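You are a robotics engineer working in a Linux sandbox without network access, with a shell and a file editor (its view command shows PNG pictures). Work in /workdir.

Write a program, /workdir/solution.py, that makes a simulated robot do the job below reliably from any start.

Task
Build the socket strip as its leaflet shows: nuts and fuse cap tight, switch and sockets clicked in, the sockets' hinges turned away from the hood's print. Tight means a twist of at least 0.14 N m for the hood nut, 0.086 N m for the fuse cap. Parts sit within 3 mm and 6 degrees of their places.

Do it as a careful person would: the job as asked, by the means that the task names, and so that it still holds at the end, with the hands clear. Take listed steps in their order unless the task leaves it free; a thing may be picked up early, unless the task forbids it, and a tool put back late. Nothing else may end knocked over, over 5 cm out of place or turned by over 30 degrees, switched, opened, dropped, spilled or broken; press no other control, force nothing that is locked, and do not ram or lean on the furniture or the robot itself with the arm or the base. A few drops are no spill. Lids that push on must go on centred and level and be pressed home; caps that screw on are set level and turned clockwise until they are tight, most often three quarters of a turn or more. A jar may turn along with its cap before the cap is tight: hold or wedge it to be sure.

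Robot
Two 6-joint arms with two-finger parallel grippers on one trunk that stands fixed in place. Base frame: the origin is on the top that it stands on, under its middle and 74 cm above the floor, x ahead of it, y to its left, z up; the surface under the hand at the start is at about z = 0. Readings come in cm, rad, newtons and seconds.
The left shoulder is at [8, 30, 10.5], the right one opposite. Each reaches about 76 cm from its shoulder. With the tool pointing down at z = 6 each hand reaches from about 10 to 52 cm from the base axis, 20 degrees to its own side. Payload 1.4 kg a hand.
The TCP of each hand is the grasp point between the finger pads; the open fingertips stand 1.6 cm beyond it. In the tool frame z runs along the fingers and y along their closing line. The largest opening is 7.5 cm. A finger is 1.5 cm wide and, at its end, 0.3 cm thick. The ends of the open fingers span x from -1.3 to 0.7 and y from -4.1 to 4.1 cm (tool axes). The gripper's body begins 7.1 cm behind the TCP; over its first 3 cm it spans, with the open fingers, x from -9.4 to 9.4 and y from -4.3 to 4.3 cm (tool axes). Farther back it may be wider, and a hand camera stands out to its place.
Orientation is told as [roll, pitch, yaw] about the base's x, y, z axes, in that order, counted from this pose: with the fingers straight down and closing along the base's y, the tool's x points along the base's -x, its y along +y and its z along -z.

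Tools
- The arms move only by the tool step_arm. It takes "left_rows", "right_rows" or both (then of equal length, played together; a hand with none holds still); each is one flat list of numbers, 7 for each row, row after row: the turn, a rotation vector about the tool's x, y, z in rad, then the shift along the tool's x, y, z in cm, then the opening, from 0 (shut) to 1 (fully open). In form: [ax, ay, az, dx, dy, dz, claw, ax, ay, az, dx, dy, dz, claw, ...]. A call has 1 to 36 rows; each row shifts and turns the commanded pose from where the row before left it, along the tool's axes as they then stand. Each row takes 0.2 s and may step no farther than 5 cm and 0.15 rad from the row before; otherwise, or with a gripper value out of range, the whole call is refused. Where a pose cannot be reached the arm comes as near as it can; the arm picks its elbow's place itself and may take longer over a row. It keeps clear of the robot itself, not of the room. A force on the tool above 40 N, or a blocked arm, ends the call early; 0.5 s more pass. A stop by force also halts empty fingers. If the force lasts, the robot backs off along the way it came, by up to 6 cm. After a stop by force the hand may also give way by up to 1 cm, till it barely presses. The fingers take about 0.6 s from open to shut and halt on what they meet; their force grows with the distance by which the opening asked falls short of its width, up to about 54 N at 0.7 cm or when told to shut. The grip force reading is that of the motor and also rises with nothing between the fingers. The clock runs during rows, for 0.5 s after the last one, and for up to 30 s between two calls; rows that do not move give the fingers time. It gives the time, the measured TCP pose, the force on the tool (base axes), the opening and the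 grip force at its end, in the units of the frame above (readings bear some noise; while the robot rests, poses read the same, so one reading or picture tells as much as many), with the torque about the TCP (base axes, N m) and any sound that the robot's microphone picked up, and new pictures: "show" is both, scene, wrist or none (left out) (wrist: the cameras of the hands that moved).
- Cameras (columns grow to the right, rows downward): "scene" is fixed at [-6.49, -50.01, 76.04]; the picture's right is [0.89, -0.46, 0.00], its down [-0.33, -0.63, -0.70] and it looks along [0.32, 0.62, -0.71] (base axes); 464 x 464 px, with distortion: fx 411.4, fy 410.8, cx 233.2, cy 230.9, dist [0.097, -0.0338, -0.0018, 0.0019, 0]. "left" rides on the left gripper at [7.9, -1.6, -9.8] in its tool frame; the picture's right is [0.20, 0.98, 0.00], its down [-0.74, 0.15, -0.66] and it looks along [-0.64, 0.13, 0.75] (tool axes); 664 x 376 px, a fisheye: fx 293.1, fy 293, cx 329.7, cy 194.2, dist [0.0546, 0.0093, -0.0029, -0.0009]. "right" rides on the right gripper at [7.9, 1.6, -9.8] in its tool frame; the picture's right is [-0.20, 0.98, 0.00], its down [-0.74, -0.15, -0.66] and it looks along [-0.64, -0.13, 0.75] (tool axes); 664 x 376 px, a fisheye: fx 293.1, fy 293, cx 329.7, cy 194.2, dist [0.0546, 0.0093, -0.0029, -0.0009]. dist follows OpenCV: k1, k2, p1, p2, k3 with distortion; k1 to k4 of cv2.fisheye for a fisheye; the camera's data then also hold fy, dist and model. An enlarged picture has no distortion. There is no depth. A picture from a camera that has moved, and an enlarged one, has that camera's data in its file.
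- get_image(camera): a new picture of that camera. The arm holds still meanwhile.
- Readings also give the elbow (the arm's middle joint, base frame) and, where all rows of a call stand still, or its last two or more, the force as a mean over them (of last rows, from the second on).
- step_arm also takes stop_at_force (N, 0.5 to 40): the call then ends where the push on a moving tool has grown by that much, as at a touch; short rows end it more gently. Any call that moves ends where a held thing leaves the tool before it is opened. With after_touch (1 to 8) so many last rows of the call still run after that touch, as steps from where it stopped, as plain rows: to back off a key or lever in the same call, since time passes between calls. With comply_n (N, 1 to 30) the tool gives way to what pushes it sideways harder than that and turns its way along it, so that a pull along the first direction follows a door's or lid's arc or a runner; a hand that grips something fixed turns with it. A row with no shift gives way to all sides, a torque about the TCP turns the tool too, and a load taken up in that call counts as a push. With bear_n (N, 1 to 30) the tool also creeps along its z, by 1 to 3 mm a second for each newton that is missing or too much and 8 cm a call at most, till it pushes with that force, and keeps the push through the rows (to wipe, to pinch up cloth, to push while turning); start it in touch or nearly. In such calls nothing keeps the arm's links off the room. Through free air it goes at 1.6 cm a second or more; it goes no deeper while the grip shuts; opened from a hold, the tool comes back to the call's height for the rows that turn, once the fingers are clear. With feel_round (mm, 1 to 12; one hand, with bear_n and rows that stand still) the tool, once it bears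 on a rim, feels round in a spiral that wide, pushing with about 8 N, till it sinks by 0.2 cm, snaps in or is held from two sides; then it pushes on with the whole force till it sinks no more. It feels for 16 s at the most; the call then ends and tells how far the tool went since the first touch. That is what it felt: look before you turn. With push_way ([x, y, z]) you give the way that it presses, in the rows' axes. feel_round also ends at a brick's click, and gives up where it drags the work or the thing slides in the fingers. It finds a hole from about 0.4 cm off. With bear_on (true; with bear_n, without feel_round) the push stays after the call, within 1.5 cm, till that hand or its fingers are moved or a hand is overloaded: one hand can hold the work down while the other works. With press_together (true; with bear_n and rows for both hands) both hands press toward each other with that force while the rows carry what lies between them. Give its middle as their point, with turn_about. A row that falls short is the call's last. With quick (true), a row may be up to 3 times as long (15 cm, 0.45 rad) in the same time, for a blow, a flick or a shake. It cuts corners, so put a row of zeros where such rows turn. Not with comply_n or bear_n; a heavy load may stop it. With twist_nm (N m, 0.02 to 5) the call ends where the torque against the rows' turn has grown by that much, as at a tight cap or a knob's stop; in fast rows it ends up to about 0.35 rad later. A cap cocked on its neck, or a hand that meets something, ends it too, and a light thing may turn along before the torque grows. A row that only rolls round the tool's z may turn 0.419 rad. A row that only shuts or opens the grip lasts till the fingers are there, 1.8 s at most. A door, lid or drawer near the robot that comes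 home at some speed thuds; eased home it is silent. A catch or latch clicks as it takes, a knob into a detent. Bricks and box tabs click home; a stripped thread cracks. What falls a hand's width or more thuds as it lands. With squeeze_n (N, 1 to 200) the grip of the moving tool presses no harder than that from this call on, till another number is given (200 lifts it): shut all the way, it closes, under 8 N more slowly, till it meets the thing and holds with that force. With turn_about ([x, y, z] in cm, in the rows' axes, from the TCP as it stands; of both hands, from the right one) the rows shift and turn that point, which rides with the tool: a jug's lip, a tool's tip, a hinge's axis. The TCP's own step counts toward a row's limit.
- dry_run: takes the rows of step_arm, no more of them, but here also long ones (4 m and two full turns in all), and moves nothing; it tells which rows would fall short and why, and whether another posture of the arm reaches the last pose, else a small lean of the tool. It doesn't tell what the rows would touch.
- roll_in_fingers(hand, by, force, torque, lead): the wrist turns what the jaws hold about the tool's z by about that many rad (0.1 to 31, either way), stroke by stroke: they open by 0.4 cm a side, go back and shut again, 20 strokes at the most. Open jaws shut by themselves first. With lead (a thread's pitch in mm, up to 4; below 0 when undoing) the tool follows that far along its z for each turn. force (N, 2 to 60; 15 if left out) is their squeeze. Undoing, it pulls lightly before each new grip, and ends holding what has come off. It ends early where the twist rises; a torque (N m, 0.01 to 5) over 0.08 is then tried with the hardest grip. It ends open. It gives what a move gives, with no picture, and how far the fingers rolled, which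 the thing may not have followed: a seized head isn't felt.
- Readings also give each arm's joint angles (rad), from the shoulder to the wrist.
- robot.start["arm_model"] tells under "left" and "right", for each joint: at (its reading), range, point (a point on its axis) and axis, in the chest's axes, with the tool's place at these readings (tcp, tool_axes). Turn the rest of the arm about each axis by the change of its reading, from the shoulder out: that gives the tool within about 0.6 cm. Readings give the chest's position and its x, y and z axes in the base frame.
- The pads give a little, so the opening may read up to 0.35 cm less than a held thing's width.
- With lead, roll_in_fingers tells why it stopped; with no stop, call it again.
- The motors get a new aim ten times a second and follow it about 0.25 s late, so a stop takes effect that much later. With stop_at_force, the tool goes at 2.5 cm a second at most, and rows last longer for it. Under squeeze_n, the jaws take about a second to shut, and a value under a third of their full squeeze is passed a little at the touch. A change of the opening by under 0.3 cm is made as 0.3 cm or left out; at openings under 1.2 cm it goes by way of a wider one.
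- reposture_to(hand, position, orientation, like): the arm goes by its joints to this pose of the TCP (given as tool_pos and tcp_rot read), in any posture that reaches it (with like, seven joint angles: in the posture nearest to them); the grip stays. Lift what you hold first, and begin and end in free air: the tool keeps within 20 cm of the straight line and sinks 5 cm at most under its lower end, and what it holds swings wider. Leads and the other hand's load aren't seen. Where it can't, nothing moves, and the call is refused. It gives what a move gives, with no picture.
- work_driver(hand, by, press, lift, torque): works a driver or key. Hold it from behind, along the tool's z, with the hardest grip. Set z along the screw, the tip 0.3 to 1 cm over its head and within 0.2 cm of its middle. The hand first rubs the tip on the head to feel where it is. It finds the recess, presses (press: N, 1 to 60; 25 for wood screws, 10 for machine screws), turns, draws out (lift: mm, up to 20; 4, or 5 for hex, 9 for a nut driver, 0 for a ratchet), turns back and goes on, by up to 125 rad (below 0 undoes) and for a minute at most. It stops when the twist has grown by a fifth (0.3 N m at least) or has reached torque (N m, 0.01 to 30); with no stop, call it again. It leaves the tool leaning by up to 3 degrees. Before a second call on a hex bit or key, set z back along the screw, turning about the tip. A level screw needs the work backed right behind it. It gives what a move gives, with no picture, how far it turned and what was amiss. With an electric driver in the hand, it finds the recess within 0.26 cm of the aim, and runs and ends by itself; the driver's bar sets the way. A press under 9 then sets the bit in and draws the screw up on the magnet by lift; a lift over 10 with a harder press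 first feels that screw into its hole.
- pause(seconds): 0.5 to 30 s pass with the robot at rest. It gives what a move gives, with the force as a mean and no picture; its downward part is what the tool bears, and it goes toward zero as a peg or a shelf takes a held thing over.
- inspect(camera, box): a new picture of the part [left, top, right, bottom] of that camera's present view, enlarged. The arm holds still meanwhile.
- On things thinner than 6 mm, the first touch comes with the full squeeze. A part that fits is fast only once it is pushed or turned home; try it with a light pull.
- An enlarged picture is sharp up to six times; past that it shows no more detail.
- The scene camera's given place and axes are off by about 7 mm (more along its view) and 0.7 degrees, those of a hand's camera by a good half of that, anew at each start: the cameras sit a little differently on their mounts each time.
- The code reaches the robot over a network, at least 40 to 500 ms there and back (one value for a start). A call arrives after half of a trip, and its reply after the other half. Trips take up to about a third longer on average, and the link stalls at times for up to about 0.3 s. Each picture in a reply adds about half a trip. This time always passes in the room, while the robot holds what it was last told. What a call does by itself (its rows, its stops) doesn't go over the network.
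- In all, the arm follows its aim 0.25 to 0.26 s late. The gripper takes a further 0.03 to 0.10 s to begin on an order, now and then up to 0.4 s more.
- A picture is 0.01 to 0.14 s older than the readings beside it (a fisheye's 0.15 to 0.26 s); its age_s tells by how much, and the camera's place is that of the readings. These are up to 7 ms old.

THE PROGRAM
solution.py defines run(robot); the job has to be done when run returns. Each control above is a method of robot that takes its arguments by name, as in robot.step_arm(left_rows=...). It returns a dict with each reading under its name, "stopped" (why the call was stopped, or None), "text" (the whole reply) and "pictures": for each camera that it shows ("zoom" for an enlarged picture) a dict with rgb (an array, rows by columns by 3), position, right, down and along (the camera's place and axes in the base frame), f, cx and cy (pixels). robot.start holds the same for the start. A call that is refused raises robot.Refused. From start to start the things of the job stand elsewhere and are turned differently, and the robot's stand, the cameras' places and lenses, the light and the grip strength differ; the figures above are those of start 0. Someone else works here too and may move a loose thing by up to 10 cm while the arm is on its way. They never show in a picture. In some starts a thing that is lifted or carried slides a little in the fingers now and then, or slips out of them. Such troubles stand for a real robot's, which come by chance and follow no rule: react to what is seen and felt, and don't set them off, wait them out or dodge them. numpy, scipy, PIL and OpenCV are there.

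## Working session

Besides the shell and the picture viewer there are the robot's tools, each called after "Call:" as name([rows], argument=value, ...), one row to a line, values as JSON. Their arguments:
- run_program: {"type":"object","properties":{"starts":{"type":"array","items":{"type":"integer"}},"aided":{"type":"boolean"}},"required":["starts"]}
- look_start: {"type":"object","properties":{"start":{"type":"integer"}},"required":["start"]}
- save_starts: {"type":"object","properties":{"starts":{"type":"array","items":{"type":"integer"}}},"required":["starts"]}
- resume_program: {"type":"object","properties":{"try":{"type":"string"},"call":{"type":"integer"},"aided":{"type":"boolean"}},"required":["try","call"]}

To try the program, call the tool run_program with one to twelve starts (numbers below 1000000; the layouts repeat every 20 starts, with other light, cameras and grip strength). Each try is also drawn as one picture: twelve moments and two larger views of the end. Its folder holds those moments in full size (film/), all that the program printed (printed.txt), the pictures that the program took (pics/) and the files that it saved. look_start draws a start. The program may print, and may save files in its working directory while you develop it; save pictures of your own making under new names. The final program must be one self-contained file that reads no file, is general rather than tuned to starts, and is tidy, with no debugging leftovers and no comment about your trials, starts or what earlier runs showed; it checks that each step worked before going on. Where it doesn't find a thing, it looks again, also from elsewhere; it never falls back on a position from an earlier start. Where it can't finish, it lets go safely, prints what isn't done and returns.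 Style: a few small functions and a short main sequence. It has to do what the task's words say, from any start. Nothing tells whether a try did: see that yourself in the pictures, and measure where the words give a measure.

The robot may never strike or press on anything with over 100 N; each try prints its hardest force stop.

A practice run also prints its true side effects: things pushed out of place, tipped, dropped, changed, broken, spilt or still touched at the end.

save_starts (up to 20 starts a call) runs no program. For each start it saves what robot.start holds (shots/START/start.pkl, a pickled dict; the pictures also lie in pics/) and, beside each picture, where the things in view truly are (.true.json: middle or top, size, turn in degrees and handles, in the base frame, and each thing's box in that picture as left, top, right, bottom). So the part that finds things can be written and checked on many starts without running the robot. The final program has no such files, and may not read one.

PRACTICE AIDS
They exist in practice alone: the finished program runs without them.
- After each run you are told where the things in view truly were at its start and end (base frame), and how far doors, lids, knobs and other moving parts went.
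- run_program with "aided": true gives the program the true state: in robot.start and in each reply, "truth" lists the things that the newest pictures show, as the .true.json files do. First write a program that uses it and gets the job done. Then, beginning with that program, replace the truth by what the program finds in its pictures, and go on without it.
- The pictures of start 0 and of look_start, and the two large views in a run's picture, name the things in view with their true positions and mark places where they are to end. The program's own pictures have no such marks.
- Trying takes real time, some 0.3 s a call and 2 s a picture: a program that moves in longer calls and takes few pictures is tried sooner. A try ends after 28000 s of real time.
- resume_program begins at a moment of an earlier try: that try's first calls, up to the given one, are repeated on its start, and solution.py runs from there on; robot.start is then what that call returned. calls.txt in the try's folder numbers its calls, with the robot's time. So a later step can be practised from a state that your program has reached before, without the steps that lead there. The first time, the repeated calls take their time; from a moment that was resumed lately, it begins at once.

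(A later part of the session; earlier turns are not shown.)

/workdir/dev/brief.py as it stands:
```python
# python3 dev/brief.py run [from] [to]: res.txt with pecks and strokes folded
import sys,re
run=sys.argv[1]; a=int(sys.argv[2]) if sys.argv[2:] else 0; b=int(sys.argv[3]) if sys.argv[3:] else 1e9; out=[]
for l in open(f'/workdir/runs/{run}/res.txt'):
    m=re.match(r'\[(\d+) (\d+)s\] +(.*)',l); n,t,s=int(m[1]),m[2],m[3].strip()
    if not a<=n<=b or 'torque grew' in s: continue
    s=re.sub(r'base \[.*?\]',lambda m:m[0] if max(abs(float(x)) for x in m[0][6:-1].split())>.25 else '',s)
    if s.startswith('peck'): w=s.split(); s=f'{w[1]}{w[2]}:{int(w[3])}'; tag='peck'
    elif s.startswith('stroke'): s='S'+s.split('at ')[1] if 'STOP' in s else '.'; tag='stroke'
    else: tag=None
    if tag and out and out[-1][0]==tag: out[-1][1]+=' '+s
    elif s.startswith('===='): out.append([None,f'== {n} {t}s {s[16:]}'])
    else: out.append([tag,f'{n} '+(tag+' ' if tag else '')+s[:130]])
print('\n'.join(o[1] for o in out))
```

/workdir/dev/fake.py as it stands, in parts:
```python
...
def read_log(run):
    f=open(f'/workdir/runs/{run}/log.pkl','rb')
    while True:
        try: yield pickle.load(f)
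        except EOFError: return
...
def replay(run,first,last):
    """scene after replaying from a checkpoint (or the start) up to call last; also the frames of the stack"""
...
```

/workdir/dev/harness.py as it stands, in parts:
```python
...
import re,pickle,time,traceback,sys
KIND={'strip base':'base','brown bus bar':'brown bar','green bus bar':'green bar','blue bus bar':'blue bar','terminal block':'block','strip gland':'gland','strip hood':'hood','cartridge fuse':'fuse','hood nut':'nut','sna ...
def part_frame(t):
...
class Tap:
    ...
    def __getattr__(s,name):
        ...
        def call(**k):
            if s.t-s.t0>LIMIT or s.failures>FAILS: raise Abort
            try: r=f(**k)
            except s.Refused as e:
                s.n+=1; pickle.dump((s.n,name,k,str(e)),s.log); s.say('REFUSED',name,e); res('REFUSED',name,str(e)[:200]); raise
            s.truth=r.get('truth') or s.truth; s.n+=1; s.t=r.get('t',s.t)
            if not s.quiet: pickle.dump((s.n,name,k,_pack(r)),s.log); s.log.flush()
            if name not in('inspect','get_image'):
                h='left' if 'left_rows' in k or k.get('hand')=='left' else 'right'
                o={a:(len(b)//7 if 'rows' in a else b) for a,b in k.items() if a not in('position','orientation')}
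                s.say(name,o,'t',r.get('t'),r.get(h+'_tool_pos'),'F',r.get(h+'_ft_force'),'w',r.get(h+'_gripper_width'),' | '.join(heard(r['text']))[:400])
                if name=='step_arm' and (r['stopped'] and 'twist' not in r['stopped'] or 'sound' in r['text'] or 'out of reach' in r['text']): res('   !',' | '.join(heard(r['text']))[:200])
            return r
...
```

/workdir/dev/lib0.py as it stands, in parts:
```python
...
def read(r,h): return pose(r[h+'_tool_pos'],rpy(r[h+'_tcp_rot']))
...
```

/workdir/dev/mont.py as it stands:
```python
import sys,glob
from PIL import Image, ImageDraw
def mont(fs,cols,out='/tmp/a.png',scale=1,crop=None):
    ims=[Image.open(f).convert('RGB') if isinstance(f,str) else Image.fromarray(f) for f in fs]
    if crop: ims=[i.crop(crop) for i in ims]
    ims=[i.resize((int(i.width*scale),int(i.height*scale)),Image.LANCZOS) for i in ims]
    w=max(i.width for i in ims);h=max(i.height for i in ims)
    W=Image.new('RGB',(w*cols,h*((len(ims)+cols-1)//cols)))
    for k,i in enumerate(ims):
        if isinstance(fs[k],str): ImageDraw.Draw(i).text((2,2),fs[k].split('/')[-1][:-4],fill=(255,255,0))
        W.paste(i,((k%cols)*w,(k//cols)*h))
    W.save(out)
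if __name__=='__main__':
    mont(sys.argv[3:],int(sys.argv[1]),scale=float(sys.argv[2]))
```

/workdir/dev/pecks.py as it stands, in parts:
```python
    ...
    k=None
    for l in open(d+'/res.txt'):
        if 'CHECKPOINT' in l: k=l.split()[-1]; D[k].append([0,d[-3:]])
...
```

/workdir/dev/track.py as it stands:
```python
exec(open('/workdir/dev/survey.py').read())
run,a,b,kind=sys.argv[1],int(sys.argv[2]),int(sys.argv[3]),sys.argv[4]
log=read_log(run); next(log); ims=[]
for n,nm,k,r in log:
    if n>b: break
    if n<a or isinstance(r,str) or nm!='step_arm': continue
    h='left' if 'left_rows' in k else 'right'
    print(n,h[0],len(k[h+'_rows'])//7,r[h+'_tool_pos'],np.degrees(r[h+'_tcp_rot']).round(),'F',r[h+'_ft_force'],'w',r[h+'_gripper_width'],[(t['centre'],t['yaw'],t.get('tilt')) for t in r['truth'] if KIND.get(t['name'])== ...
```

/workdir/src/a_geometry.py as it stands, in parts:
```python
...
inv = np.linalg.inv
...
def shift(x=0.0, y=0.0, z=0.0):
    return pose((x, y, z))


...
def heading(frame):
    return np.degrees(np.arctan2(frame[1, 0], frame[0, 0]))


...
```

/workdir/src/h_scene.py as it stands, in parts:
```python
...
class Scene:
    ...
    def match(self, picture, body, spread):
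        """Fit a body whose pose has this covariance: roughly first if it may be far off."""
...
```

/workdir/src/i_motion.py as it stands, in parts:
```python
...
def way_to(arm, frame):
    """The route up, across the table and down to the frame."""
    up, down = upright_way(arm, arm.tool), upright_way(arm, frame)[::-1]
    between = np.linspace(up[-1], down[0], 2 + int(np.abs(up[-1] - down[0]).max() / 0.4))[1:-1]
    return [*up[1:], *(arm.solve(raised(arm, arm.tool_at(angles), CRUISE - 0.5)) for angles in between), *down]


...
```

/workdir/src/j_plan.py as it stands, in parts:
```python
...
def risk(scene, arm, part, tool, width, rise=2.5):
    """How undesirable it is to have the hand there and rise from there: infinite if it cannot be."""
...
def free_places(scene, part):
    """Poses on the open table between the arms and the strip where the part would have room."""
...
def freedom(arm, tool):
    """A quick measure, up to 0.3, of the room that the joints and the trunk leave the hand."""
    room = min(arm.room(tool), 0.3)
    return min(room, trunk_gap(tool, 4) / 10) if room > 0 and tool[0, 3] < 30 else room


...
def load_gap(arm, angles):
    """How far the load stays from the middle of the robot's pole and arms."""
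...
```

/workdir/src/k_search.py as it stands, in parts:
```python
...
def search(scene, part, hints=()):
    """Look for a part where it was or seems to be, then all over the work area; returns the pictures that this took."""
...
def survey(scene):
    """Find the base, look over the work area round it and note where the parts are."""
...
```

View /workdir/runs/050_start373/film.png

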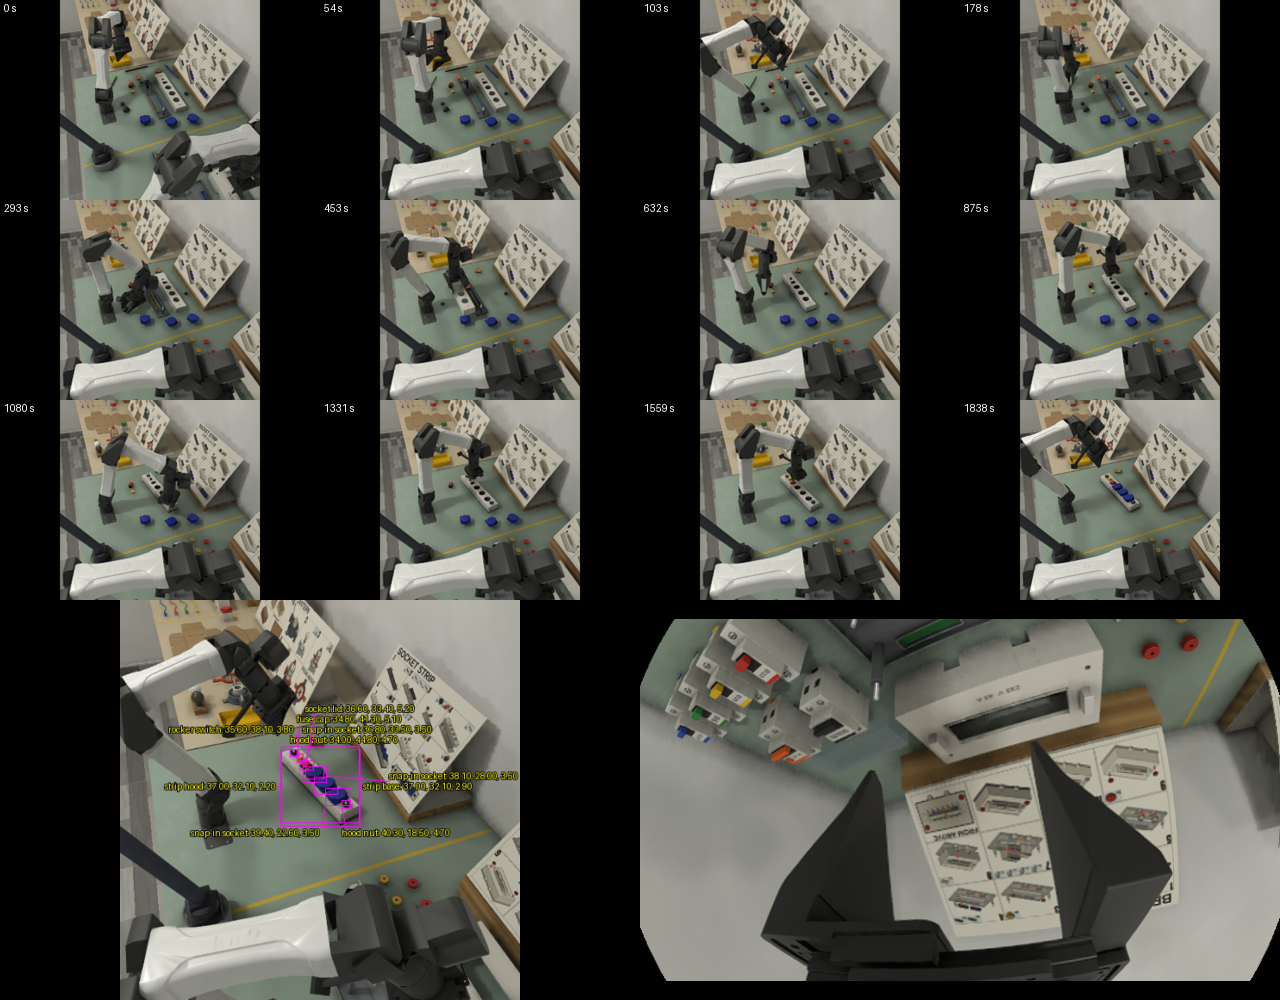

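```bash
cd /workdir; export OMP_NUM_THREADS=1; python3 dev/track.py 050_start373 198 262 base | cut -c1-170; grep -n "fit " runs/050_start373/trace.txt | awk -F'[][]' '$2>=203 && $2<=250' | cut -c1-110
```

```text
198 l 1 [32.37, 36.7, 2.73] [ 3. -3.  7.] F [1.5, -0.5, 0.7] w 2.49 [([32.7, 30.3, 2.9], -87.0, 0)]
199 l 6 [32.21, 36.7, 3.82] [ 3. -2.  7.] F [-0.3, 0.0, -1.0] w 2.49 [([32.7, 30.3, 2.9], -87.0, 0)]
202 l 24 [43.18, 30.8, 6.31] [-2. -2. 96.] F [0.8, 0.5, 0.9] w 7.37 [([32.5, 32.1, 2.9], -87.0, 0)]
204 l 2 [43.05, 30.71, 3.36] [-2. -2. 96.] F [-2.3, 0.7, 1.4] w 7.37 [([32.5, 32.1, 2.9], -87.0, 0)]
205 l 9 [42.91, 30.68, 2.99] [-2. -2. 95.] F [-3.9, -0.6, -1.2] w 7.37 [([32.5, 32.1, 2.9], -87.0, 0)]
206 l 9 [42.97, 30.52, 3.07] [-2. -2. 95.] F [-2.3, -0.6, -1.3] w 7.37 [([32.5, 32.1, 2.9], -87.0, 0)]
207 l 1 [42.96, 30.54, 3.06] [-2. -2. 95.] F [-1.6, -0.2, -0.3] w 7.37 [([32.5, 32.1, 2.9], -87.0, 0)]
208 l 1 [43.0, 30.52, 3.07] [-2. -2. 95.] F [0.9, 0.8, 0.9] w 5.97 [([32.5, 32.1, 2.9], -87.0, 0)]
209 l 10 [42.77, 30.54, 9.52] [-1. -2. 95.] F [-0.8, 0.5, -3.5] w 5.97 [([32.5, 32.1, 2.9], -87.0, 0)]
211 l 9 [25.04, 30.3, 9.16] [-1. -2. 96.] F [2.4, 0.4, 0.3] w 5.97 [([32.5, 32.1, 2.9], -87.0, 0)]
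213 l 4 [32.32, 32.56, 9.02] [-1. -2. 97.] F [-4.4, -2.2, -2.3] w 5.97 [([35.1, 32.7, 2.9], -87.0, 0)]
214 l 14 [32.26, 32.54, 7.82] [-3. -1. 97.] F [-2.7, 0.2, 16.8] w 5.97 [([35.3, 32.8, 2.9], -87.0, 0)]
215 l 24 [32.23, 32.46, 7.48] [-4. -1. 96.] F [-5.7, 0.4, 20.5] w 5.97 [([35.3, 32.8, 2.9], -87.0, 0)]
216 l 22 [32.33, 32.46, 7.52] [-4. -1. 96.] F [-6.4, 0.9, 21.1] w 5.97 [([35.4, 32.8, 2.9], -87.0, 0)]
217 l 22 [32.46, 32.45, 7.6] [-4. -0. 96.] F [-4.3, 2.5, 22.0] w 5.97 [([35.5, 32.8, 2.9], -87.0, 0)]
218 l 22 [32.49, 32.44, 7.59] [-4. -0. 96.] F [-5.8, 2.1, 21.9] w 5.97 [([35.6, 32.7, 2.9], -87.0, 0)]
219 l 22 [32.57, 32.38, 7.5] [-4. -0. 96.] F [-5.8, 0.4, 21.0] w 5.97 [([35.6, 32.7, 2.9], -87.0, 0)]
220 l 22 [32.62, 32.53, 7.55] [-4.  0. 96.] F [-5.6, -0.2, 19.6] w 5.97 [([35.7, 32.8, 2.9], -87.0, 0)]
221 l 22 [32.62, 32.35, 7.57] [-4. -0. 96.] F [-4.5, 0.0, 22.3] w 5.97 [([35.7, 32.8, 2.9], -87.0, 0)]
222 l 22 [32.75, 32.41, 7.61] [-4.  0. 96.] F [-4.8, 1.2, 23.1] w 5.97 [([35.8, 32.8, 2.9], -87.0, 0)]
223 l 9 [24.68, 32.4, 9.6] [-2. -2. 97.] F [2.0, -0.1, 0.9] w 5.97 [([35.8, 32.8, 2.9], -87.0, 0)]
226 l 15 [28.77, 45.46, 15.2] [ -1.  13. 163.] F [-2.0, -2.4, -3.1] w 5.97 [([35.8, 32.8, 2.9], -87.0, 0)]
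229 l 25 [39.05, 22.81, 15.6] [-1. -3. 25.] F [-5.0, 0.6, -3.1] w 5.97 [([35.8, 32.8, 2.9], -87.0, 0)]
232 l 13 [38.29, 41.83, 15.53] [  2.  -0. -36.] F [3.1, 0.4, -0.4] w 5.97 [([35.8, 32.8, 2.9], -87.0, 0)]
234 l 23 [28.03, 32.94, 9.31] [-1. -2. 96.] F [2.1, 0.1, -0.4] w 5.97 [([35.8, 32.8, 2.9], -87.0, 0)]
236 l 4 [35.56, 33.64, 9.42] [-2.  2. 96.] F [-4.7, -1.9, -4.0] w 5.97 [([37.1, 32.8, 2.9], -83.0, 0)]
237 l 14 [35.97, 33.38, 6.51] [-3.  4. 96.] F [-1.6, -1.2, 2.2] w 5.97 [([37.1, 32.8, 2.9], -83.0, 0)]
238 l 15 [35.94, 33.38, 6.2] [-4.  4. 96.] F [-5.0, -0.2, 7.1] w 5.97 [([37.1, 32.7, 2.9], -83.0, 0)]
239 l 13 [35.75, 33.48, 6.22] [-4.  4. 96.] F [0.3, 0.6, 10.3] w 5.97 [([37.1, 32.7, 2.9], -83.0, 0)]
240 l 13 [35.77, 33.57, 6.2] [-4.  4. 96.] F [-2.0, 0.6, 9.4] w 5.97 [([37.1, 32.7, 2.9], -83.0, 0)]
241 l 13 [35.73, 33.52, 6.2] [-4.  4. 96.] F [-2.1, 1.0, 9.3] w 5.97 [([37.1, 32.7, 2.9], -83.0, 0)]
242 l 13 [35.76, 33.57, 6.22] [-4.  4. 96.] F [0.2, 0.3, 10.5] w 5.97 [([37.1, 32.7, 2.9], -83.0, 0)]
243 l 13 [35.71, 33.88, 6.2] [-4.  4. 96.] F [0.1, -0.6, 9.7] w 5.97 [([37.1, 32.7, 2.9], -83.0, 0)]
244 l 13 [35.65, 33.62, 6.19] [-4.  4. 96.] F [-0.9, 0.8, 9.6] w 5.97 [([37.1, 32.7, 2.9], -83.0, 0)]
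245 l 13 [35.81, 33.72, 6.21] [-4.  4. 96.] F [0.1, 0.9, 9.9] w 5.97 [([37.1, 32.7, 2.9], -83.0, 0)]
246 l 10 [27.95, 33.33, 9.6] [-1.  3. 96.] F [1.8, 0.8, 0.2] w 5.97 [([36.9, 32.7, 2.9], -84.0, 0)]
248 l 4 [36.78, 33.64, 9.22] [ -2.   1. 100.] F [-4.8, -0.1, -2.7] w 5.97 [([36.9, 32.7, 2.9], -84.0, 0)]
249 l 14 [36.84, 33.61, 5.81] [ -2.   1. 100.] F [0.7, 0.1, -0.3] w 5.97 [([36.9, 32.7, 2.9], -84.0, 0)]
250 l 13 [36.96, 33.55, 4.86] [ -3.   1. 100.] F [-0.3, -0.7, 0.4] w 5.97 [([36.8, 32.7, 2.9], -83.0, 0)]
251 l 13 [36.95, 33.64, 4.75] [ -3.   1. 100.] F [-1.2, -1.0, 2.8] w 5.97 [([36.8, 32.7, 2.9], -83.0, 0)]
252 l 13 [36.91, 33.65, 4.45] [ -3.   1. 100.] F [0.2, 0.6, 0.8] w 5.97 [([36.8, 32.7, 2.9], -84.0, 0)]
253 l 13 [36.88, 33.44, 3.92] [ -3.   2. 100.] F [-0.2, -0.4, 0.5] w 5.97 [([36.7, 32.7, 2.9], -84.0, 0)]
254 l 13 [36.86, 33.29, 3.7] [ -3.   2. 100.] F [0.4, 0.8, 4.7] w 5.97 [([36.7, 32.6, 2.9], -83.0, 0)]
255 l 1 [36.85, 33.3, 3.75] [ -3.   2. 100.] F [1.5, 0.1, 1.9] w 5.97 [([36.7, 32.6, 2.9], -83.0, 0)]
256 l 1 [36.85, 33.31, 3.74] [ -3.   2. 100.] F [0.3, -0.1, 0.3] w 7.48 [([36.7, 32.6, 2.9], -83.0, 0)]
257 l 10 [36.71, 33.32, 6.35] [ -2.   2. 100.] F [2.3, 1.0, -0.9] w 7.48 [([36.7, 32.6, 2.9], -83.0, 0)]
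258 l 18 [30.89, 31.93, 12.35] [ -0. -17.  11.] F [3.1, 0.8, 0.4] w 7.48 [([36.7, 32.6, 2.9], -83.0, 0)]
261 l 1 [30.9, 31.97, 12.39] [  0. -17.  10.] F [-0.6, 0.3, 0.7] w 2.87 [([36.7, 32.6, 2.9], -83.0, 0)]
319:[203]   fit hood q=0.84 n=612 d=[ 0.04 -0.06  0.05] [-0.5 -0.2 -0.4]
320:[203]   fit hood q=0.84 n=612 d=[ 0.04 -0.06  0.05] [-0.5 -0.2 -0.4]
321:[203]   fit hood q=0.84 n=608 d=[ 0.03 -0.03  0.06] [-0.  -0.1 -0.4]
329:[210]   fit hood q=0.71 n=747 d=[0.01 0.01 0.05] [-0.2 -0.2  0.3]
332:[212]   fit base q=0.42 n=1053 d=[-1.63 -0.36  0.31] [-1.2 -0.7  0.1]
333:[212]   fit base q=0.58 n=1050 d=[-1.8  -0.29  0.14] [-0.1 -0.   0.3]
334:[212]   fit hood q=0.61 n=445 d=[-0.  0.  0.] [0. 0. 0.]
355:[224]   fit base q=0.07 n=1136 d=[-0.54  1.38 -0.36] [ 0.6 -0.2 -0.6]
356:[224]   fit base q=0.22 n=1129 d=[-0.56  1.27 -0.12] [ 0.   0.  -0.5]
370:[235]   fit base q=0.66 n=1102 d=[-0.18 -0.11 -0.1 ] [ 0.7 -0.   0.1]
371:[235]   fit base q=0.65 n=1101 d=[-0.18 -0.13 -0.06] [ 0.1 -0.   0.1]
372:[235]   fit hood q=0.51 n=364 d=[-0.11 -0.02 -0.36] [-0.1  4.9 -0.2]
393:[247]   fit base q=0.68 n=1098 d=[ 0.14  1.11 -0.11] [0.3 0.  3.5]
394:[247]   fit base q=0.68 n=1102 d=[ 0.14  1.1  -0.09] [ 0.1 -0.   3.4]
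395:[247]   fit hood q=0.49 n=392 d=[ 0.09  0.01 -0.  ] [ 0.1 -1.9  0.2]
```

```bash
cd /workdir; for s in 368 371 365; do echo "#### $s"; python3 dev/brief.py 050_start$s | cut -c1-150 | grep -B7 -A14 FAILURE; done
```

```text
#### 368
223 sight (-22 -26 +143|-0.4 -1.1 +0.2)  w 3.71
225 peck -16-10:-15
226 sight (-10 +0 -14|+0.1 +0.2 -0.2)  w 3.71
230 seating (-5 +2 -10|+0.3 +0.3 -0.5) 
== 230 427s hood
234 pick hood (47.6 30.7 0.0|-90) left cost 0.8 yaw 180 tilt 0 lean 0 to (32.4 30.1 2.2|-89)
240 ! stopped in row 8 (left hand): the held thing left the tool; the commanded pose is now the measured one
242 FAILURE the arm was stopped on its way
243 SEARCH base
246 place base (32.6 30.0 0.0|-89)
246 SEARCH hood
255 place hood (49.4 30.7 0.0|-90)
259 pick hood (49.2 30.7 0.0|-90) left cost 5.1 yaw 180 tilt 0 lean 0 to (32.6 30.0 2.2|-89)
265 grip off (-7 +2 +23|+0.1 -0.2 +0.0) w 5.97
267 sight (+28 -812 +589|-1.2 -0.3 -0.3)  w 5.97
270 peck +2+1:122 -13+2:105 -12-5:105 -13-11:103 +19+5:71 +28+12:54 +5+0:31 +3-3:31 -2-4:30 +6-7:33 +12-4:30 -8-11:29 +39-16:1
287 rim h-5 roll +0.2
287 hood down True
288 rim h-5 roll +0.2
288 hood down True
== 288 548s nut
291 pick nut (45.6 3.8 0.0|5) left cost 1.0 yaw 220 tilt 0 lean 0 to (32.1 42.8 5.8|-99)
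#### 371
91 pick green bar (25.3 38.6 0.0|5) left cost 0.8 yaw 0 tilt 0 lean 0 to (32.0 7.3 0.9|-90)
97 grip off (-2 -1 -8|+0.7 -0.3 -0.1) w 0.48
99 sight (-7 -2 +143|+0.7 +0.3 +0.9)  w 0.48
109 bar (0, 0) (+1 -8 -0|-0.8 -0.1 -0.1) 
== 110 212s blue bar
117 pick blue bar (15.2 23.5 0.0|111) left cost 7.9 yaw 180 tilt -38 lean 0 to (21.0 23.6 0.0|-90)
123 grip off (-10 -5 -24|-0.2 -1.3 +0.1) w 0.51
123 FAILURE there is no room to put the blue bar down
123 SEARCH base
126 place base (32.0 11.5 0.0|-90)
137 pick blue bar (19.3 7.5 0.0|-121) left cost 4.5 yaw 0 tilt 0 lean 0 to (34.0 7.3 0.9|-90)
143 grip off (-12 +1 -9|+0.6 -0.9 -0.0) w 0.51
145 sight (+9 -18 +163|-0.4 +0.2 -0.1)  w 0.51
155 bar (0, 0) (-1 +10 -3|+7.3 -0.1 -0.0) 
== 156 311s gland
159 pick gland (47.0 40.7 0.0|-166) left cost 1.1 yaw 180 tilt 10 lean 0 to (29.0 37.5 0.0|180)
165 grip off (-12 -2 -3|-0.7 +1.0 -0.2) w 2.62
174 pick gland (29.0 37.5 0.0|180) left cost 0.8 yaw 180 tilt 0 lean 0 to (31.9 26.5 2.1|-90)
179 grip off (+1 -2 -20|-0.6 +0.2 -0.4) w 2.62
181 sight (-30 +8 +296|+0.6 -0.5 +0.2)  w 2.62
183 peck +10-27:92
184 sight (-12 -3 +81|-0.6 +0.6 -1.1)  w 2.62
#### 365
527 sight (+13 +6 +59|+0.5 +0.4 -0.1)  w 3.19
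531 seating (+7 +1 +5|+0.2 +1.4 +0.5) 
535 press 37 snaps 1
== 536 1208s socket
540 pick socket (51.0 -14.7 0.0|-39) right cost 1.0 yaw 90 tilt 10 lean 0 to (25.0 -8.0 0.0|-60)
546 grip off (-1 +8 -8|-0.5 +0.1 -0.1) w 4.9
556 pick socket (24.9 -7.9 0.0|-61) left cost 1.1 yaw 90 tilt 0 lean 0 to (32.7 15.4 3.1|-93)
562 FAILURE the left fingers missed their grip
564 SEARCH strip
567 place strip (33.0 14.2 0.0|-93)
571 pick socket (24.9 -7.8 0.0|-60) left cost 1.1 yaw 90 tilt 0 lean 0 to (33.1 15.6 3.1|-93)
578 grip off (+3 -5 +28|-0.7 -0.4 +0.1) w 4.32
580 sight (+7 -3 +284|+0.1 -0.1 +0.0)  w 4.32
581 peck +11+21:133
582 sight (+4 +25 +135|+1.3 -0.5 -0.1)  w 4.32
582 touch (+3 +27 +133|+1.3 -0.5 -0.1)
583 peck +4+5:133 +5+10:131 -4-1:77 -5-4:11
587 sight (-2 +1 +8|+0.1 -0.0 +0.1)  w 4.32
591 seating (-2 +2 +8|+0.4 +0.0 -0.2) 
595 press 37 snaps 2
== 596 1329s socket
600 pick socket (33.0 -14.0 0.0|74) right cost 3.8 yaw 270 tilt 0 lean 0 to (32.6 9.8 3.1|-93)
```

```bash
cd /workdir; export OMP_NUM_THREADS=1; cat dev/survey.py | head -20; cat > /tmp/hoodstat.py <<'E'
exec(open('/workdir/dev/survey.py').read())
import glob,re
for d in sorted(glob.glob('/workdir/runs/04[789]_*')+glob.glob('/workdir/runs/050_*')):
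    run=d.split('/')[-1]
    res=open(d+'/res.txt').read().split('\n')
    calls=[]; on=False
    for l in res:
        m=re.match(r'\[(\d+) ',l)
        if not m: continue
        if 'pick hood' in l: on=True
        if 'pick nut' in l: on=False
        if on and 'sight' in l: calls.append((int(m.group(1)),re.search(r'sight (\(.*?\))',l).group(1)))
    if not calls: continue
    log=read_log(run); next(log); rec={}
    for n,nm,k,r in log:
        if n>calls[-1][0]+4: break
        if n>=calls[0][0]-2 and not isinstance(r,str) and nm=='step_arm':
            b=[t for t in r['truth'] if t['name']=='strip base']; h=[t for t in r['truth'] if t['name']=='strip hood']
            rec[n]=(b[0]['centre'] if b else None,h[0]['centre'] if h else None,h[0].get('tilt') if h else None)
    for n,s in calls:
        try:
            a,b=rec[n-1],rec[n+1]
            print(run,n,s,'hood bottom',round(a[1][2]-1.9,2),round(b[1][2]-1.9,2),'tilt',a[2],b[2],'base moved',np.round(np.subtract(b[0],a[0])[:2],1))
        except Exception as e: print(run,n,s,'-')
E
timeout 550 python3 /tmp/hoodstat.py
```

```text
# offline: recorded surveys
exec(open('/workdir/dev/prod.py').read()); exec(open('/workdir/dev/harness.py').read()); exec(open('/workdir/dev/fake.py').read())
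def load_pictures(run,last=50):
    """scene and the wide pictures of a recorded run up to a call"""
    if run.startswith('013'):
        D=pickle.load(open(f'/workdir/runs/{run}/log.pkl','rb')); start=D['start']; log=[(0,*e) for e in D['log']]
    else:
        log=read_log(run); start=_unpack(next(log)); log=((n,nm,k,_unpack(r)) for n,nm,k,r in itertools.takewhile(lambda e:e[0]<=last,log) if not isinstance(r,str))
    class R: pass
    R.start=start; scene=Scene(R); arms={a.hand:a for a in scene.arms}; pics=[]
    for n,name,k,r in log:
        if 'left_tool_pos' in r:
            for a in arms.values(): a.note(r)
        if name=='inspect' and k['camera'] in arms: pics.append(HandPicture(arms[k['camera']],r['pictures']['zoom'])); pics[-1].n=n
    for a in scene.arms:
        z=[p for p in pics if p.arm is a]; p=max(z,key=lambda p:p.f) if run.startswith('013') else z[0]; find_fingers(p); pics.remove(p)
    for p in pics: p.update()
    return scene,pics
def topview(pics,z,x0,x1,y0,y1,s=8):
    X,Y=np.meshgrid(np.arange(x1,x0,-1/s),np.arange(y1,y0,-1/s),indexing='ij'); P=np.stack([X,Y,np.full_like(X,z)],-1)
047_start302 183 (-1 -801 +607|-0.4 +0.4 +0.9) hood bottom 6.4 5.9 tilt 1 1 base moved [0. 0.]
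047_start303 214 (-5 -817 +588|-0.4 +0.5 +0.1) hood bottom 6.1 6.0 tilt 1 1 base moved [0. 0.]
047_start306 195 (-32 -773 +590|-0.1 +1.3 +0.3) hood bottom 6.2 6.2 tilt 1 1 base moved [0. 0.]
047_start313 199 (+204 -799 +616|-0.8 +0.2 -0.2) hood bottom 6.4 6.1 tilt 0 0 base moved [0. 0.]
047_start314 205 (-16 -804 +566|-0.5 +1.0 +0.3) hood bottom 5.9 6.2 tilt 2 1 base moved [0. 0.]
047_start315 213 (-18 -768 +578|-0.6 +0.9 +0.0) hood bottom 6.0 6.1 tilt 1 1 base moved [0. 0.]
047_start316 197 (-9 -794 +584|-0.7 +0.7 +0.5) hood bottom 6.1 6.1 tilt 1 0 base moved [0. 0.]
047_start317 180 (-31 -798 +597|-0.4 +1.1 +0.8) hood bottom 6.2 6.1 tilt 1 1 base moved [0. 0.]
047_start318 202 (-5 -813 +602|-0.4 +0.9 -0.1) hood bottom 6.2 6.0 tilt 1 0 base moved [0. 0.]
048_start320 211 (-7 -793 +561|-0.5 +1.0 +0.3) hood bottom 5.9 6.0 tilt 2 0 base moved [0. 0.]
048_start321 212 (-29 -790 +564|-0.3 +1.4 +0.2) hood bottom 5.9 6.1 tilt 2 1 base moved [0. 0.]
048_start322 186 (-30 -825 +592|-1.0 +0.7 +0.7) hood bottom 6.1 6.2 tilt 2 1 base moved [0. 0.]
048_start324 217 (+2 -811 +581|-0.9 +0.2 +1.1) hood bottom 6.0 6.0 tilt 1 1 base moved [0. 0.]
048_start325 191 (+184 -773 +564|-0.4 +0.6 -0.4) hood bottom 6.0 6.2 tilt 1 1 base moved [0. 0.]
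048_start327 204 (+203 -812 +567|+0.1 +0.5 -0.0) hood bottom 6.1 6.4 tilt 2 2 base moved [0. 0.]
048_start328 221 (-4 -821 +603|-0.9 -0.1 +0.0) hood bottom 6.3 6.1 tilt 1 1 base moved [0. 0.]
048_start329 205 (+49 -825 +620|-1.0 +0.1 -0.2) hood bottom 6.5 6.3 tilt 1 1 base moved [0. 0.]
048_start331 212 (-3 -796 +550|-0.2 +1.1 +0.1) hood bottom 5.7 5.9 tilt 1 1 base moved [0. 0.]
048_start332 194 (+10 +819 +610|+0.5 -1.3 +1.2) hood bottom 6.4 6.2 tilt 2 1 base moved [0. 0.]
048_start339 326 (+224 -793 +585|-0.2 +1.2 -0.2) hood bottom 6.1 6.0 tilt 2 1 base moved [0. 0.]
048_start339 345 (-44 -795 +522|-0.8 +1.6 -0.2) hood bottom 5.5 6.1 tilt 2 1 base moved [0.4 0. ]
048_start339 365 (+23 -776 +578|-0.6 -0.8 -0.5) hood bottom 6.1 5.9 tilt 1 1 base moved [0. 0.]
049_start343 215 (-27 -796 +598|-0.5 +0.8 -0.1) hood bottom 6.3 6.1 tilt 1 1 base moved [0. 0.]
049_start346 212 (-15 -774 +583|-0.3 +0.8 -0.0) hood bottom 6.0 6.0 tilt 1 0 base moved [0. 0.]
049_start346 224 (-3 -806 +556|-1.0 -0.7 -0.8) hood bottom 5.8 6.0 tilt 2 1 base moved [0.6 0.1]
049_start348 257 (+15 -831 +604|-0.9 -0.2 -0.6) hood bottom 6.3 6.1 tilt 0 0 base moved [0. 0.]
049_start349 206 (+9 -810 +599|-0.5 -0.0 -0.3) hood bottom 6.3 6.2 tilt 1 1 base moved [0. 0.]
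049_start350 205 (-17 -788 +585|-0.5 +0.8 +0.0) hood bottom 6.1 6.2 tilt 1 0 base moved [0. 0.]
049_start352 195 (+8 +825 +613|+0.5 -1.2 +0.5) hood bottom 6.3 6.0 tilt 1 1 base moved [0. 0.]
049_start353 206 (+198 -802 +624|-0.3 -0.1 -0.5) hood bottom 6.5 5.9 tilt 0 0 base moved [0. 0.]
049_start354 200 (-33 -797 +549|-0.5 +1.0 -0.2) hood bottom 5.7 6.2 tilt 1 1 base moved [0. 0.]
049_start355 215 (-26 -776 +613|-0.4 +0.6 +0.4) hood bottom 6.3 6.0 tilt 1 1 base moved [0. 0.]
049_start356 207 (-34 -792 +588|-0.6 +0.9 -0.3) hood bottom 6.2 6.1 tilt 1 0 base moved [0. 0.]
049_start357 184 (-25 -800 +606|-0.7 +0.7 +0.8) hood bottom 6.3 6.1 tilt 1 1 base moved [0. 0.]
049_start358 261 (-37 -787 +579|-0.1 +0.7 +0.0) hood bottom 6.0 6.0 tilt 1 1 base moved [0. 0.]
050_start360 202 (-12 -801 +584|-0.3 +1.2 -0.1) hood bottom 6.1 6.1 tilt 1 1 base moved [0. 0.]
050_start361 209 (-21 -799 +582|-0.4 +1.0 +0.1) hood bottom 6.1 6.2 tilt 1 1 base moved [0. 0.]
050_start362 184 (-52 -805 +578|-1.0 +0.8 +0.4) hood bottom 6.1 6.0 tilt 2 1 base moved [0. 0.]
050_start364 196 (+8 -826 +609|-0.6 +0.2 +0.0) hood bottom 6.4 6.0 tilt 1 1 base moved [0. 0.]
050_start365 185 (+207 -782 +567|-0.7 +0.4 +0.3) hood bottom 5.9 6.1 tilt 1 1 base moved [0. 0.]
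050_start367 201 (+169 -798 +582|-0.9 +0.5 -0.0) hood bottom 6.0 6.1 tilt 1 0 base moved [0. 0.]
050_start368 267 (+28 -812 +589|-1.2 -0.3 -0.3) hood bottom 6.1 6.1 tilt 1 0 base moved [0. 0.]
050_start369 205 (+27 -802 +608|-0.7 -0.0 +0.1) hood bottom 6.4 6.2 tilt 1 1 base moved [0. 0.]
050_start371 219 (-4 -817 +586|-0.2 +1.1 +0.2) hood bottom 6.1 6.1 tilt 1 1 base moved [0. 0.]
050_start372 206 (-5 +815 +620|+0.3 -1.0 +1.5) hood bottom 6.4 6.3 tilt 1 1 base moved [0. 0.]
050_start373 212 (+198 -785 +573|-0.9 -0.1 -0.6) hood bottom 6.0 5.6 tilt 0 1 base moved [2.6 0.6]
050_start373 235 (+12 -792 +583|-1.7 +4.8 -0.9) hood bottom 5.9 6.0 tilt 5 1 base moved [1.3 0. ]
050_start373 247 (-55 -899 +618|-1.3 -2.3 -3.4) hood bottom 6.2 5.8 tilt 2 0 base moved [0. 0.]
050_start379 303 (-24 -806 +556|-0.2 +1.2 -0.1) hood bottom 5.9 6.1 tilt 1 1 base moved [0. 0.]
```

```bash
cd /workdir; cat > /tmp/summ.py <<'E'
import sys,re,glob,subprocess
for d in sorted(glob.glob('/workdir/runs/%s_*'%sys.argv[1])):
    run=d.split('/')[-1]
    out=subprocess.run(['python3','/workdir/dev/brief.py',run],capture_output=True,text=True).stdout.split('\n')
    cur='survey'; st={}; order=[]
    key=('survey',0); st[key]=dict(p=0,k=0,s=0,f=0,b=0,x=0); order.append(key)
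    for l in out:
        if l.startswith('=='):
            w=l.split(); key=(' '.join(w[3:]).split(' ')[0],int(w[1])); st[key]=dict(p=0,k=0,s=0,f=0,b=0,x=0); order.append(key); continue
        s=st[key]
        if ' pick ' in l: s['p']+=1
        if ' peck ' in l: s['k']+=l.count(':')
        if 'SEARCH' in l: s['s']+=1
        if 'FAILURE' in l: s['f']+=1
        if re.match(r'\d+ bar \(',l): s['b']+=1
        if ' ! ' in l and 'twist' not in l: s['x']+=1
    print(run[-3:],' '.join(f"{k[0]}@{k[1]}["+','.join(f'{a}{v}' for a,v in st[k].items() if v>dict(p=2,k=9,s=0,f=0,b=1,x=0)[a])+']' for k in order[1:] if any(v>dict(p=2,k=9,s=0,f=0,b=1,x=0)[a] for a,v in st[k].items())))
E
python3 /tmp/summ.py 050; python3 /tmp/summ.py 049
```

```text
360 hood@191[k20] socket@603[k10]
361 gland@151[k12] nut@224[s1] socket@607[k15]
362 fuse@413[k13]
364 socket@591[k12]
365 gland@131[s1] fuse@387[k15] socket@536[p3,s1,f1] socket@596[x1] socket@625[k10]
367 socket@567[k10]
368 gland@143[x1] block@187[s1] hood@230[k13,s2,f1,x1]
369 cap@451[k13]
371 blue@110[s1,f1] hood@208[k10] nut@237[s1]
372 hood@185[s1]
373 gland@131[k12] hood@200[k21,s1,f1] cap@512[k26] socket@632[k10]
379 hood@293[k13]
343 socket@580[k11]
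346 hood@201[k32]
348 gland@134[s1,x3] hood@240[k12,s1] socket@625[s4,f6]
349 nut@313[s3,f2]
350 green@102[b2] fuse@403[k10,s1] socket@532[k27]
352 nut@212[s3] nut@346[s2] cap@488[k11]
353 nut@328[s2,f2,x1]
354 
355 green@107[b2]
356 brown@65[b2] cap@453[s1,f1] socket@566[p3,s1]
357 
358 cap@485[k14] socket@605[p3,s1,f1] socket@660[k12] socket@710[k11]
```

```bash
cd /workdir; b(){ echo "#### $1"; python3 dev/brief.py 050_start$1 $2 $3 | cut -c1-260; }; b 361 224 250; b 365 131 150; b 365 596 625; b 368 143 222; b 371 237 262; b 372 185 206; b 373 512 570; b 360 191 232
```

```text
#### 361
224 rim h-2 roll -0.3
224 hood down True
== 224 439s nut
228 SEARCH nut
233 place nut (9.2 10.1 0.0|-3)
233 ELSEWHERE nut (15.3 17.0 0.0|-7) -> (9.2 10.1 0.0|-3)
237 pick nut (9.5 10.2 0.0|-4) left cost 0.7 yaw 340 tilt 0 lean 0 to (33.3 28.5 5.8|-78)
242 grip off (+18 -3 -16|-0.2 -0.6 -0.2) w 2.02
244 sight (+37 -31 +275|-0.0 -0.0 +0.1)  w 2.02
245 peck +7-3:141
246 sight (+1 -4 +144|+0.8 -0.2 -0.1)  w 2.02
246 touch (-16 -1 +170|+0.8 -0.2 -0.1)
247 peck -3+7:170 +4-4:94 +4-6:50
250 sight (+22 -1 +24|-0.0 -0.4 -0.2)  w 2.02
#### 365
== 131 250s gland
134 SEARCH gland
138 place gland (17.8 -1.2 0.0|129)
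138 ELSEWHERE gland (16.7 7.8 0.0|151) -> (17.8 -1.2 0.0|129)
141 pick gland (17.9 -1.5 0.0|128) left cost 0.8 yaw 180 tilt 0 lean 0 to (34.1 27.4 2.1|-96)
146 grip off (-4 +1 +10|-0.3 +0.4 -0.0) w 2.64
148 sight (+14 +7 +292|+1.1 -0.0 -0.5)  w 2.64
150 peck +3-30:83
#### 365
== 596 1329s socket
600 pick socket (33.0 -14.0 0.0|74) right cost 3.8 yaw 270 tilt 0 lean 0 to (32.6 9.8 3.1|-93)
607 grip off (-3 -4 +15|+0.3 +0.5 +0.3) w 4.32
609 sight (+11 +51 +356|+1.4 +0.4 -1.6) base [-0.3  0. ] w 4.32
610 peck +11+0:138
611 sight (+5 -4 +143|+0.6 +0.4 -0.1)  w 4.32
611 touch (+4 -9 +133|+0.6 +0.4 -0.1)
612 peck +9-6:40 +3+4:6
614 sight (-5 +6 +14|+0.1 +0.1 -0.1)  w 4.32
618 seating (-0 +8 +16|+0.4 -0.4 +0.4) 
621 ! heard: snap | stops so far: 1 | stopped in row 7 (right hand): the arm was blocked (hand on something outside); the commanded po
624 press 37 snaps 3
== 625 1392s socket
#### 368
== 143 277s gland
150 pick gland (14.9 27.3 0.0|107) left cost 19.0 yaw 180 tilt 0 lean 8 to (21.0 26.3 0.0|-120)
151 ! left hand out of reach, approached as far as the arm can: row 2 (row 2: the arm would meet the robot's body; short by 0.3 cm and
161 grip off (+13 -14 -45|-0.8 +1.8 -2.8) w 2.46
170 pick gland (20.9 26.5 0.0|-115) left cost 0.7 yaw 180 tilt 0 lean 0 to (32.7 45.4 2.1|-90)
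176 grip off (+6 +0 -9|-0.6 +1.0 +0.3) w 2.64
178 sight (+8 +12 +258|+0.1 -0.7 +0.0)  w 2.64
180 peck +5-19:99
181 sight (-10 +3 +93|-0.4 +0.1 -0.4)  w 2.64
182 peck -12-6:38 -8-9:-6
187 seating (-3 -3 +5|-0.2 -1.6 -0.1) 
== 187 353s block
190 SEARCH block
194 place block (13.1 32.4 0.0|127)
194 ELSEWHERE block (13.2 41.8 0.0|116) -> (13.1 32.4 0.0|127)
198 pick block (13.0 32.4 0.0|127) left cost 44.5 yaw 270 tilt -38 lean 0 to (21.0 44.1 0.0|-120)
206 grip off (+2 -12 +4|-0.9 -0.3 -0.1) w 1.71
215 pick block (21.0 44.2 0.0|-121) left cost 0.7 yaw 180 tilt 0 lean 0 to (32.3 36.3 0.8|-89)
221 grip off (-12 -3 -12|-0.5 +1.9 +0.1) w 3.71
#### 371
237 rim h+8 roll -0.3
237 hood down True
== 237 474s nut
241 SEARCH nut
250 place nut (46.4 2.6 0.0|-2)
250 ELSEWHERE nut (52.3 -4.6 0.0|2) -> (46.4 2.6 0.0|-2)
253 pick nut (46.6 2.6 0.0|-2) left cost 2.4 yaw 80 tilt 0 lean 0 to (31.4 24.3 5.8|11)
260 grip off (-0 +21 -9|+0.6 +0.3 +0.1) w 2.07
262 sight (+6 -28 +213|+0.6 +1.0 -0.2)  w 2.07
#### 372
185 seating (+7 -1 -13|-0.7 -0.5 -0.3) 
== 185 395s hood
188 SEARCH hood
194 place hood (47.4 32.1 0.0|-88)
194 ELSEWHERE hood (43.6 31.8 0.0|-90) -> (47.4 32.1 0.0|-88)
197 pick hood (47.5 32.2 0.0|-88) left cost 0.6 yaw 180 tilt 0 lean 0 to (30.9 28.8 2.2|107)
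204 grip off (+2 +2 +15|-0.2 -0.0 +0.1) w 5.96
206 sight (-5 +815 +620|+0.3 -1.0 +1.5)  w 5.96
#### 373
512 seating (-3 -0 +13|-0.0 -0.6 -0.0) 
== 512 1250s cap
515 pick cap (22.7 38.2 0.0|5) left cost 1.3 yaw 60 tilt 0 lean 0 to (35.0 41.0 5.0|-139)
520 grip off (+2 +9 -32|+1.7 -0.4 +0.0) w 1.83
522 sight (+13 -11 +172|+0.1 -0.1 +0.9)  w 1.83
523 peck +15+7:58
524 sight (+14 +7 +61|+0.3 +0.5 +0.0)  w 1.83
524 touch (+11 -1 +76|+0.3 +0.5 +0.0)
525 peck -2+4:75 -1-1:75 -14+4:76 -4+2:74 -5-0:76 +6-4:74
531 sight (+10 +13 +60|+0.2 +0.7 -0.2)  w 1.83
531 touch (+7 +3 +76|+0.2 +0.7 -0.2)
532 peck -13+7:78 -8+5:79 +12+4:76 -5+5:75 +4-8:76 +12+11:78
538 sight (+13 +15 +60|+0.3 +0.7 -0.1)  w 1.83
538 touch (+10 +6 +76|+0.3 +0.7 -0.1)
539 peck +1+5:74 -3+3:74 -5+7:76 -4+2:72 -2+4:72 -16+8:75
545 sight (-7 +29 +60|+0.3 +0.7 -0.4)  w 1.83
545 touch (-10 +20 +76|+0.3 +0.7 -0.4)
546 peck -12+5:75 +7+1:73 -6+2:73 +7+4:75 -24+16:78 -1-10:77
552 sight (+4 -2 +61|+0.3 +0.7 -0.4)  w 1.83
552 touch (+1 -11 +76|+0.3 +0.7 -0.4)
553 peck -0+3:54
554 sight (-1 +4 +36|+1.0 -0.3 +0.1)  w 1.83
558 seating (+1 +5 +34|+1.0 +0.0 +0.0) 
564 stroke . .
#### 360
191 seating (-3 +2 -5|+0.2 -0.3 -0.6) 
== 191 444s hood
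194 pick hood (41.0 8.2 0.0|-93) left cost 1.0 yaw 0 tilt 0 lean 0 to (30.7 9.1 2.2|-88)
200 grip off (+3 +1 +10|+0.3 -0.4 +0.2) w 5.98
202 sight (-12 -801 +584|-0.3 +1.2 -0.1)  w 5.98
205 peck +6-3:187 +10-4:188 +1+10:186 -3-17:195 +9+7:186 -1-2:159 +5-11:167 -1+7:153 -2+1:93 -14-5:56 -14-5:51 -15-4:51 -8-15:52 -10-5:50 -17-10:51 +2-19:48 -15+1:52 -7-17:51 +6-8:49 -17-4:11
229 rim h+0 roll -0.0
229 hood down True
230 rim h+3 roll -0.1
230 hood down True
== 230 552s nut
```

```bash
cd /workdir; export OMP_NUM_THREADS=1; sed -n '/^\[11[0-9]\]\|^\[12[0-9]\]\|^\[13[0-2]\]/p' runs/050_start371/trace.txt | cut -c1-230 | head -60; cat > /tmp/t6.py <<'E'
exec(open('/workdir/dev/prod.py').read()); exec(open('/workdir/dev/harness.py').read()); exec(open('/workdir/dev/fake.py').read())
_cp=choose_place
def choose_place(scene,arm,wish):
    part, held = arm.load, inv(arm.grip)
    places = sorted(free_places(scene, part), key=lambda place: -freedom(arm, place @ held))[:30]
    options = [(risk(scene, arm, part, place @ held, arm.width + 0.3) - 2 * (place is wish), place) for place in [wish, *places] if place is not None]
    print('now gap',load_gap(arm,arm.read))
    for cost, place in sorted(options, key=lambda option: option[0])[:31]:
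        try:
            route=way_to(arm,shift(z=1)@place@held); g=[load_gap(arm,a) for a in route]
            print(round(cost,1),place is wish,place[:2,3].round(1),round(heading(place)),'gap',round(min(g),1),np.argmin(g),len(g),round(g[-1],1))
        except Failure as e: print(cost,e)
    raise Done
replay('050_start371',110,125)
E
python3 /tmp/t6.py
```

```text
[110] step_arm {'left_rows': 4} t 212.0 [31.46, 10.1, 5.06] F [-0.6, 1.1, -1.0] w 3.47 
[110] RES ==== CHECKPOINT blue bar
[111] step_arm {'left_rows': 10} t 217.2 [31.28, 10.23, 7.71] F [-2.9, 2.5, -1.2] w 3.47 
[112] step_arm {'left_rows': 6} t 219.1 [31.17, 10.33, 8.83] F [-1.1, 1.2, -1.3] w 3.47 
[113] step_arm {'left_rows': 1} t 220.7 [31.18, 10.3, 8.83] F [0.8, 0.0, -0.5] w 2.18 
[114] dry_run {'left_rows': 13} t None None F None w None every row is in reach
[115] step_arm {'left_rows': 14} t 224.3 [15.34, 23.61, 4.82] F [-1.6, -0.5, 1.4] w 2.18 
[116]   fit blue bar q=0.75 n=697 d=[ 0.18 -0.58  0.08] [-8.4 -0.5 -0.3]
[116]   fit blue bar q=0.75 n=697 d=[ 0.18 -0.58  0.08] [-8.4 -0.5 -0.3]
[116]   fit blue bar q=0.75 n=692 d=[ 0.19 -0.56  0.09] [-7.6 -0.  -0.3]
[117]   fit blue bar q=0.78 n=693 d=[-0.01 -0.01  0.08] [-8.3 -0.5  0. ]
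[117]   fit blue bar q=0.78 n=693 d=[-0.01 -0.01  0.08] [-8.3 -0.5  0. ]
[117]   fit blue bar q=0.71 n=698 d=[0.   0.   0.08] [-7.5 -0.  -0. ]
[117] RES pick blue bar (15.2 23.5 0.0|111) left cost 7.9 yaw 180 tilt -38 lean 0 to (21.0 23.6 0.0|-90)
[118] step_arm {'left_rows': 1} t 226.4 [15.76, 23.92, 3.04] F [-0.6, -1.3, 1.4] w 2.18 
[119] step_arm {'left_rows': 9} t 228.8 [15.82, 23.88, 2.87] F [0.3, -1.7, -0.4] w 2.18 
[120] step_arm {'left_rows': 1} t 229.7 [15.82, 23.89, 2.88] F [0.3, -0.3, -0.6] w 2.18 
[121] step_arm {'left_rows': 1, 'squeeze_n': 45} t 230.9 [15.82, 23.89, 2.88] F [0.9, -1.2, 1.0] w 0.51 
[122] step_arm {'left_rows': 13} t 234.2 [15.57, 24.22, 13.24] F [1.0, 0.4, -2.2] w 0.51 
[123]   fit blue bar q=0.53 n=365 d=[ 0.08 -0.05 -0.23] [-0.2 -1.3  0.1]
[123] RES    grip off (-10 -5 -24|-0.2 -1.3 +0.1) w 0.51
[123] RES FAILURE there is no room to put the blue bar down
[123] RES SEARCH base
[124] dry_run {'left_rows': 18} t None None F None w None every row is in reach
[125] step_arm {'left_rows': 20} t 239.9 [28.0, 11.64, 14.17] F [-2.6, 0.7, -1.3] w 0.51 
[126]   spot base q=0.69 n=1155 (31.9 11.5 -0.2|-90)
[126] RES place base (32.0 11.5 0.0|-90)
[127]   fit blue bar q=0.55 n=366 d=[-0.01 -0.   -0.02] [ 0.1 -0.3  0.1]
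[128] dry_run {'left_rows': 33} t None None F None w None every row is in reach
[129] step_arm {'left_rows': 35} t 249.6 [19.69, 9.15, 3.43] F [-0.1, 0.4, 0.7] w 0.51 
[130] step_arm {'left_rows': 6} t 251.5 [20.03, 8.99, 2.65] F [0.1, 0.3, 1.6] w 0.51 
[131] step_arm {'left_rows': 1} t 252.3 [19.99, 8.97, 2.64] F [1.6, -0.3, -0.2] w 0.51 
[132] step_arm {'left_rows': 1} t 253.4 [20.02, 9.0, 2.64] F [0.5, -0.1, -0.6] w 1.29 
now gap 6.6326310852092325
-1.6 True [21.  23.6] -90 gap 3.6 1 9 14.5
0.2 False [19.   7.5] -120 gap 5.8 1 9 14.9
0.3 False [17.   7.5] -120 gap 5.7 1 9 12.9
0.3 False [17.   9.5] -120 gap 5.2 1 9 13.2
0.3 False [17.  11.5] -120 gap 4.9 1 9 13.8
0.3 False [19.  11.5] -120 gap 4.9 1 9 15.6
0.3 False [19.   9.5] -120 gap 5.4 1 9 15.1
0.3 False [17.  13.5] -120 gap 4.4 1 9 14.6
0.3 False [17.   5.5] -120 gap 5.1 1 10 12.9
0.3 False [17.  15.5] -120 gap 5.5 1 8 15.6
0.4 False [19.   5.5] -120 gap 5.3 1 10 14.9
0.4 False [17.  17.5] -120 gap 5.0 1 8 15.2
0.4 False [17.  19.5] -120 gap 4.3 1 8 14.3
0.5 False [17.  21.5] -120 gap 3.4 1 9 13.3
0.6 False [17.  13.5] -150 gap 5.0 1 8 14.0
0.8 False [17.   1.5] -150 gap 6.3 1 9 10.3
0.8 False [17.   7.5] -150 gap 6.6 1 8 10.8
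1.6 False [17.   5.5] -150 gap 6.7 0 8 10.3
1.6 False [17.  11.5] -150 gap 5.5 1 8 12.7
1.9 False [19.   5.5] -150 gap 6.7 0 8 12.3
1.9 False [19.   7.5] -150 gap 6.7 0 8 12.7
2.0 False [17.   3.5] -150 gap 6.7 0 8 10.1
2.1 False [19.   3.5] -150 gap 6.7 0 8 12.1
2.1 False [17.   9.5] -150 gap 6.1 1 8 11.7
2.2 False [19.   9.5] -150 gap 6.3 1 8 13.5
2.5 False [19.   1.5] -150 gap 6.7 0 8 12.3
3.1 False [19.  11.5] -150 gap 5.6 1 8 14.4
6.4 False [17.  15.5] -150 gap 6.7 0 7 15.4
11.0 False [17.  19.5] -150 gap 3.8 1 8 14.2
27.5 False [17.  17.5] -150 gap 4.2 1 8 15.9
inf False [19.  13.5] -150 gap 5.2 1 8 15.5
```

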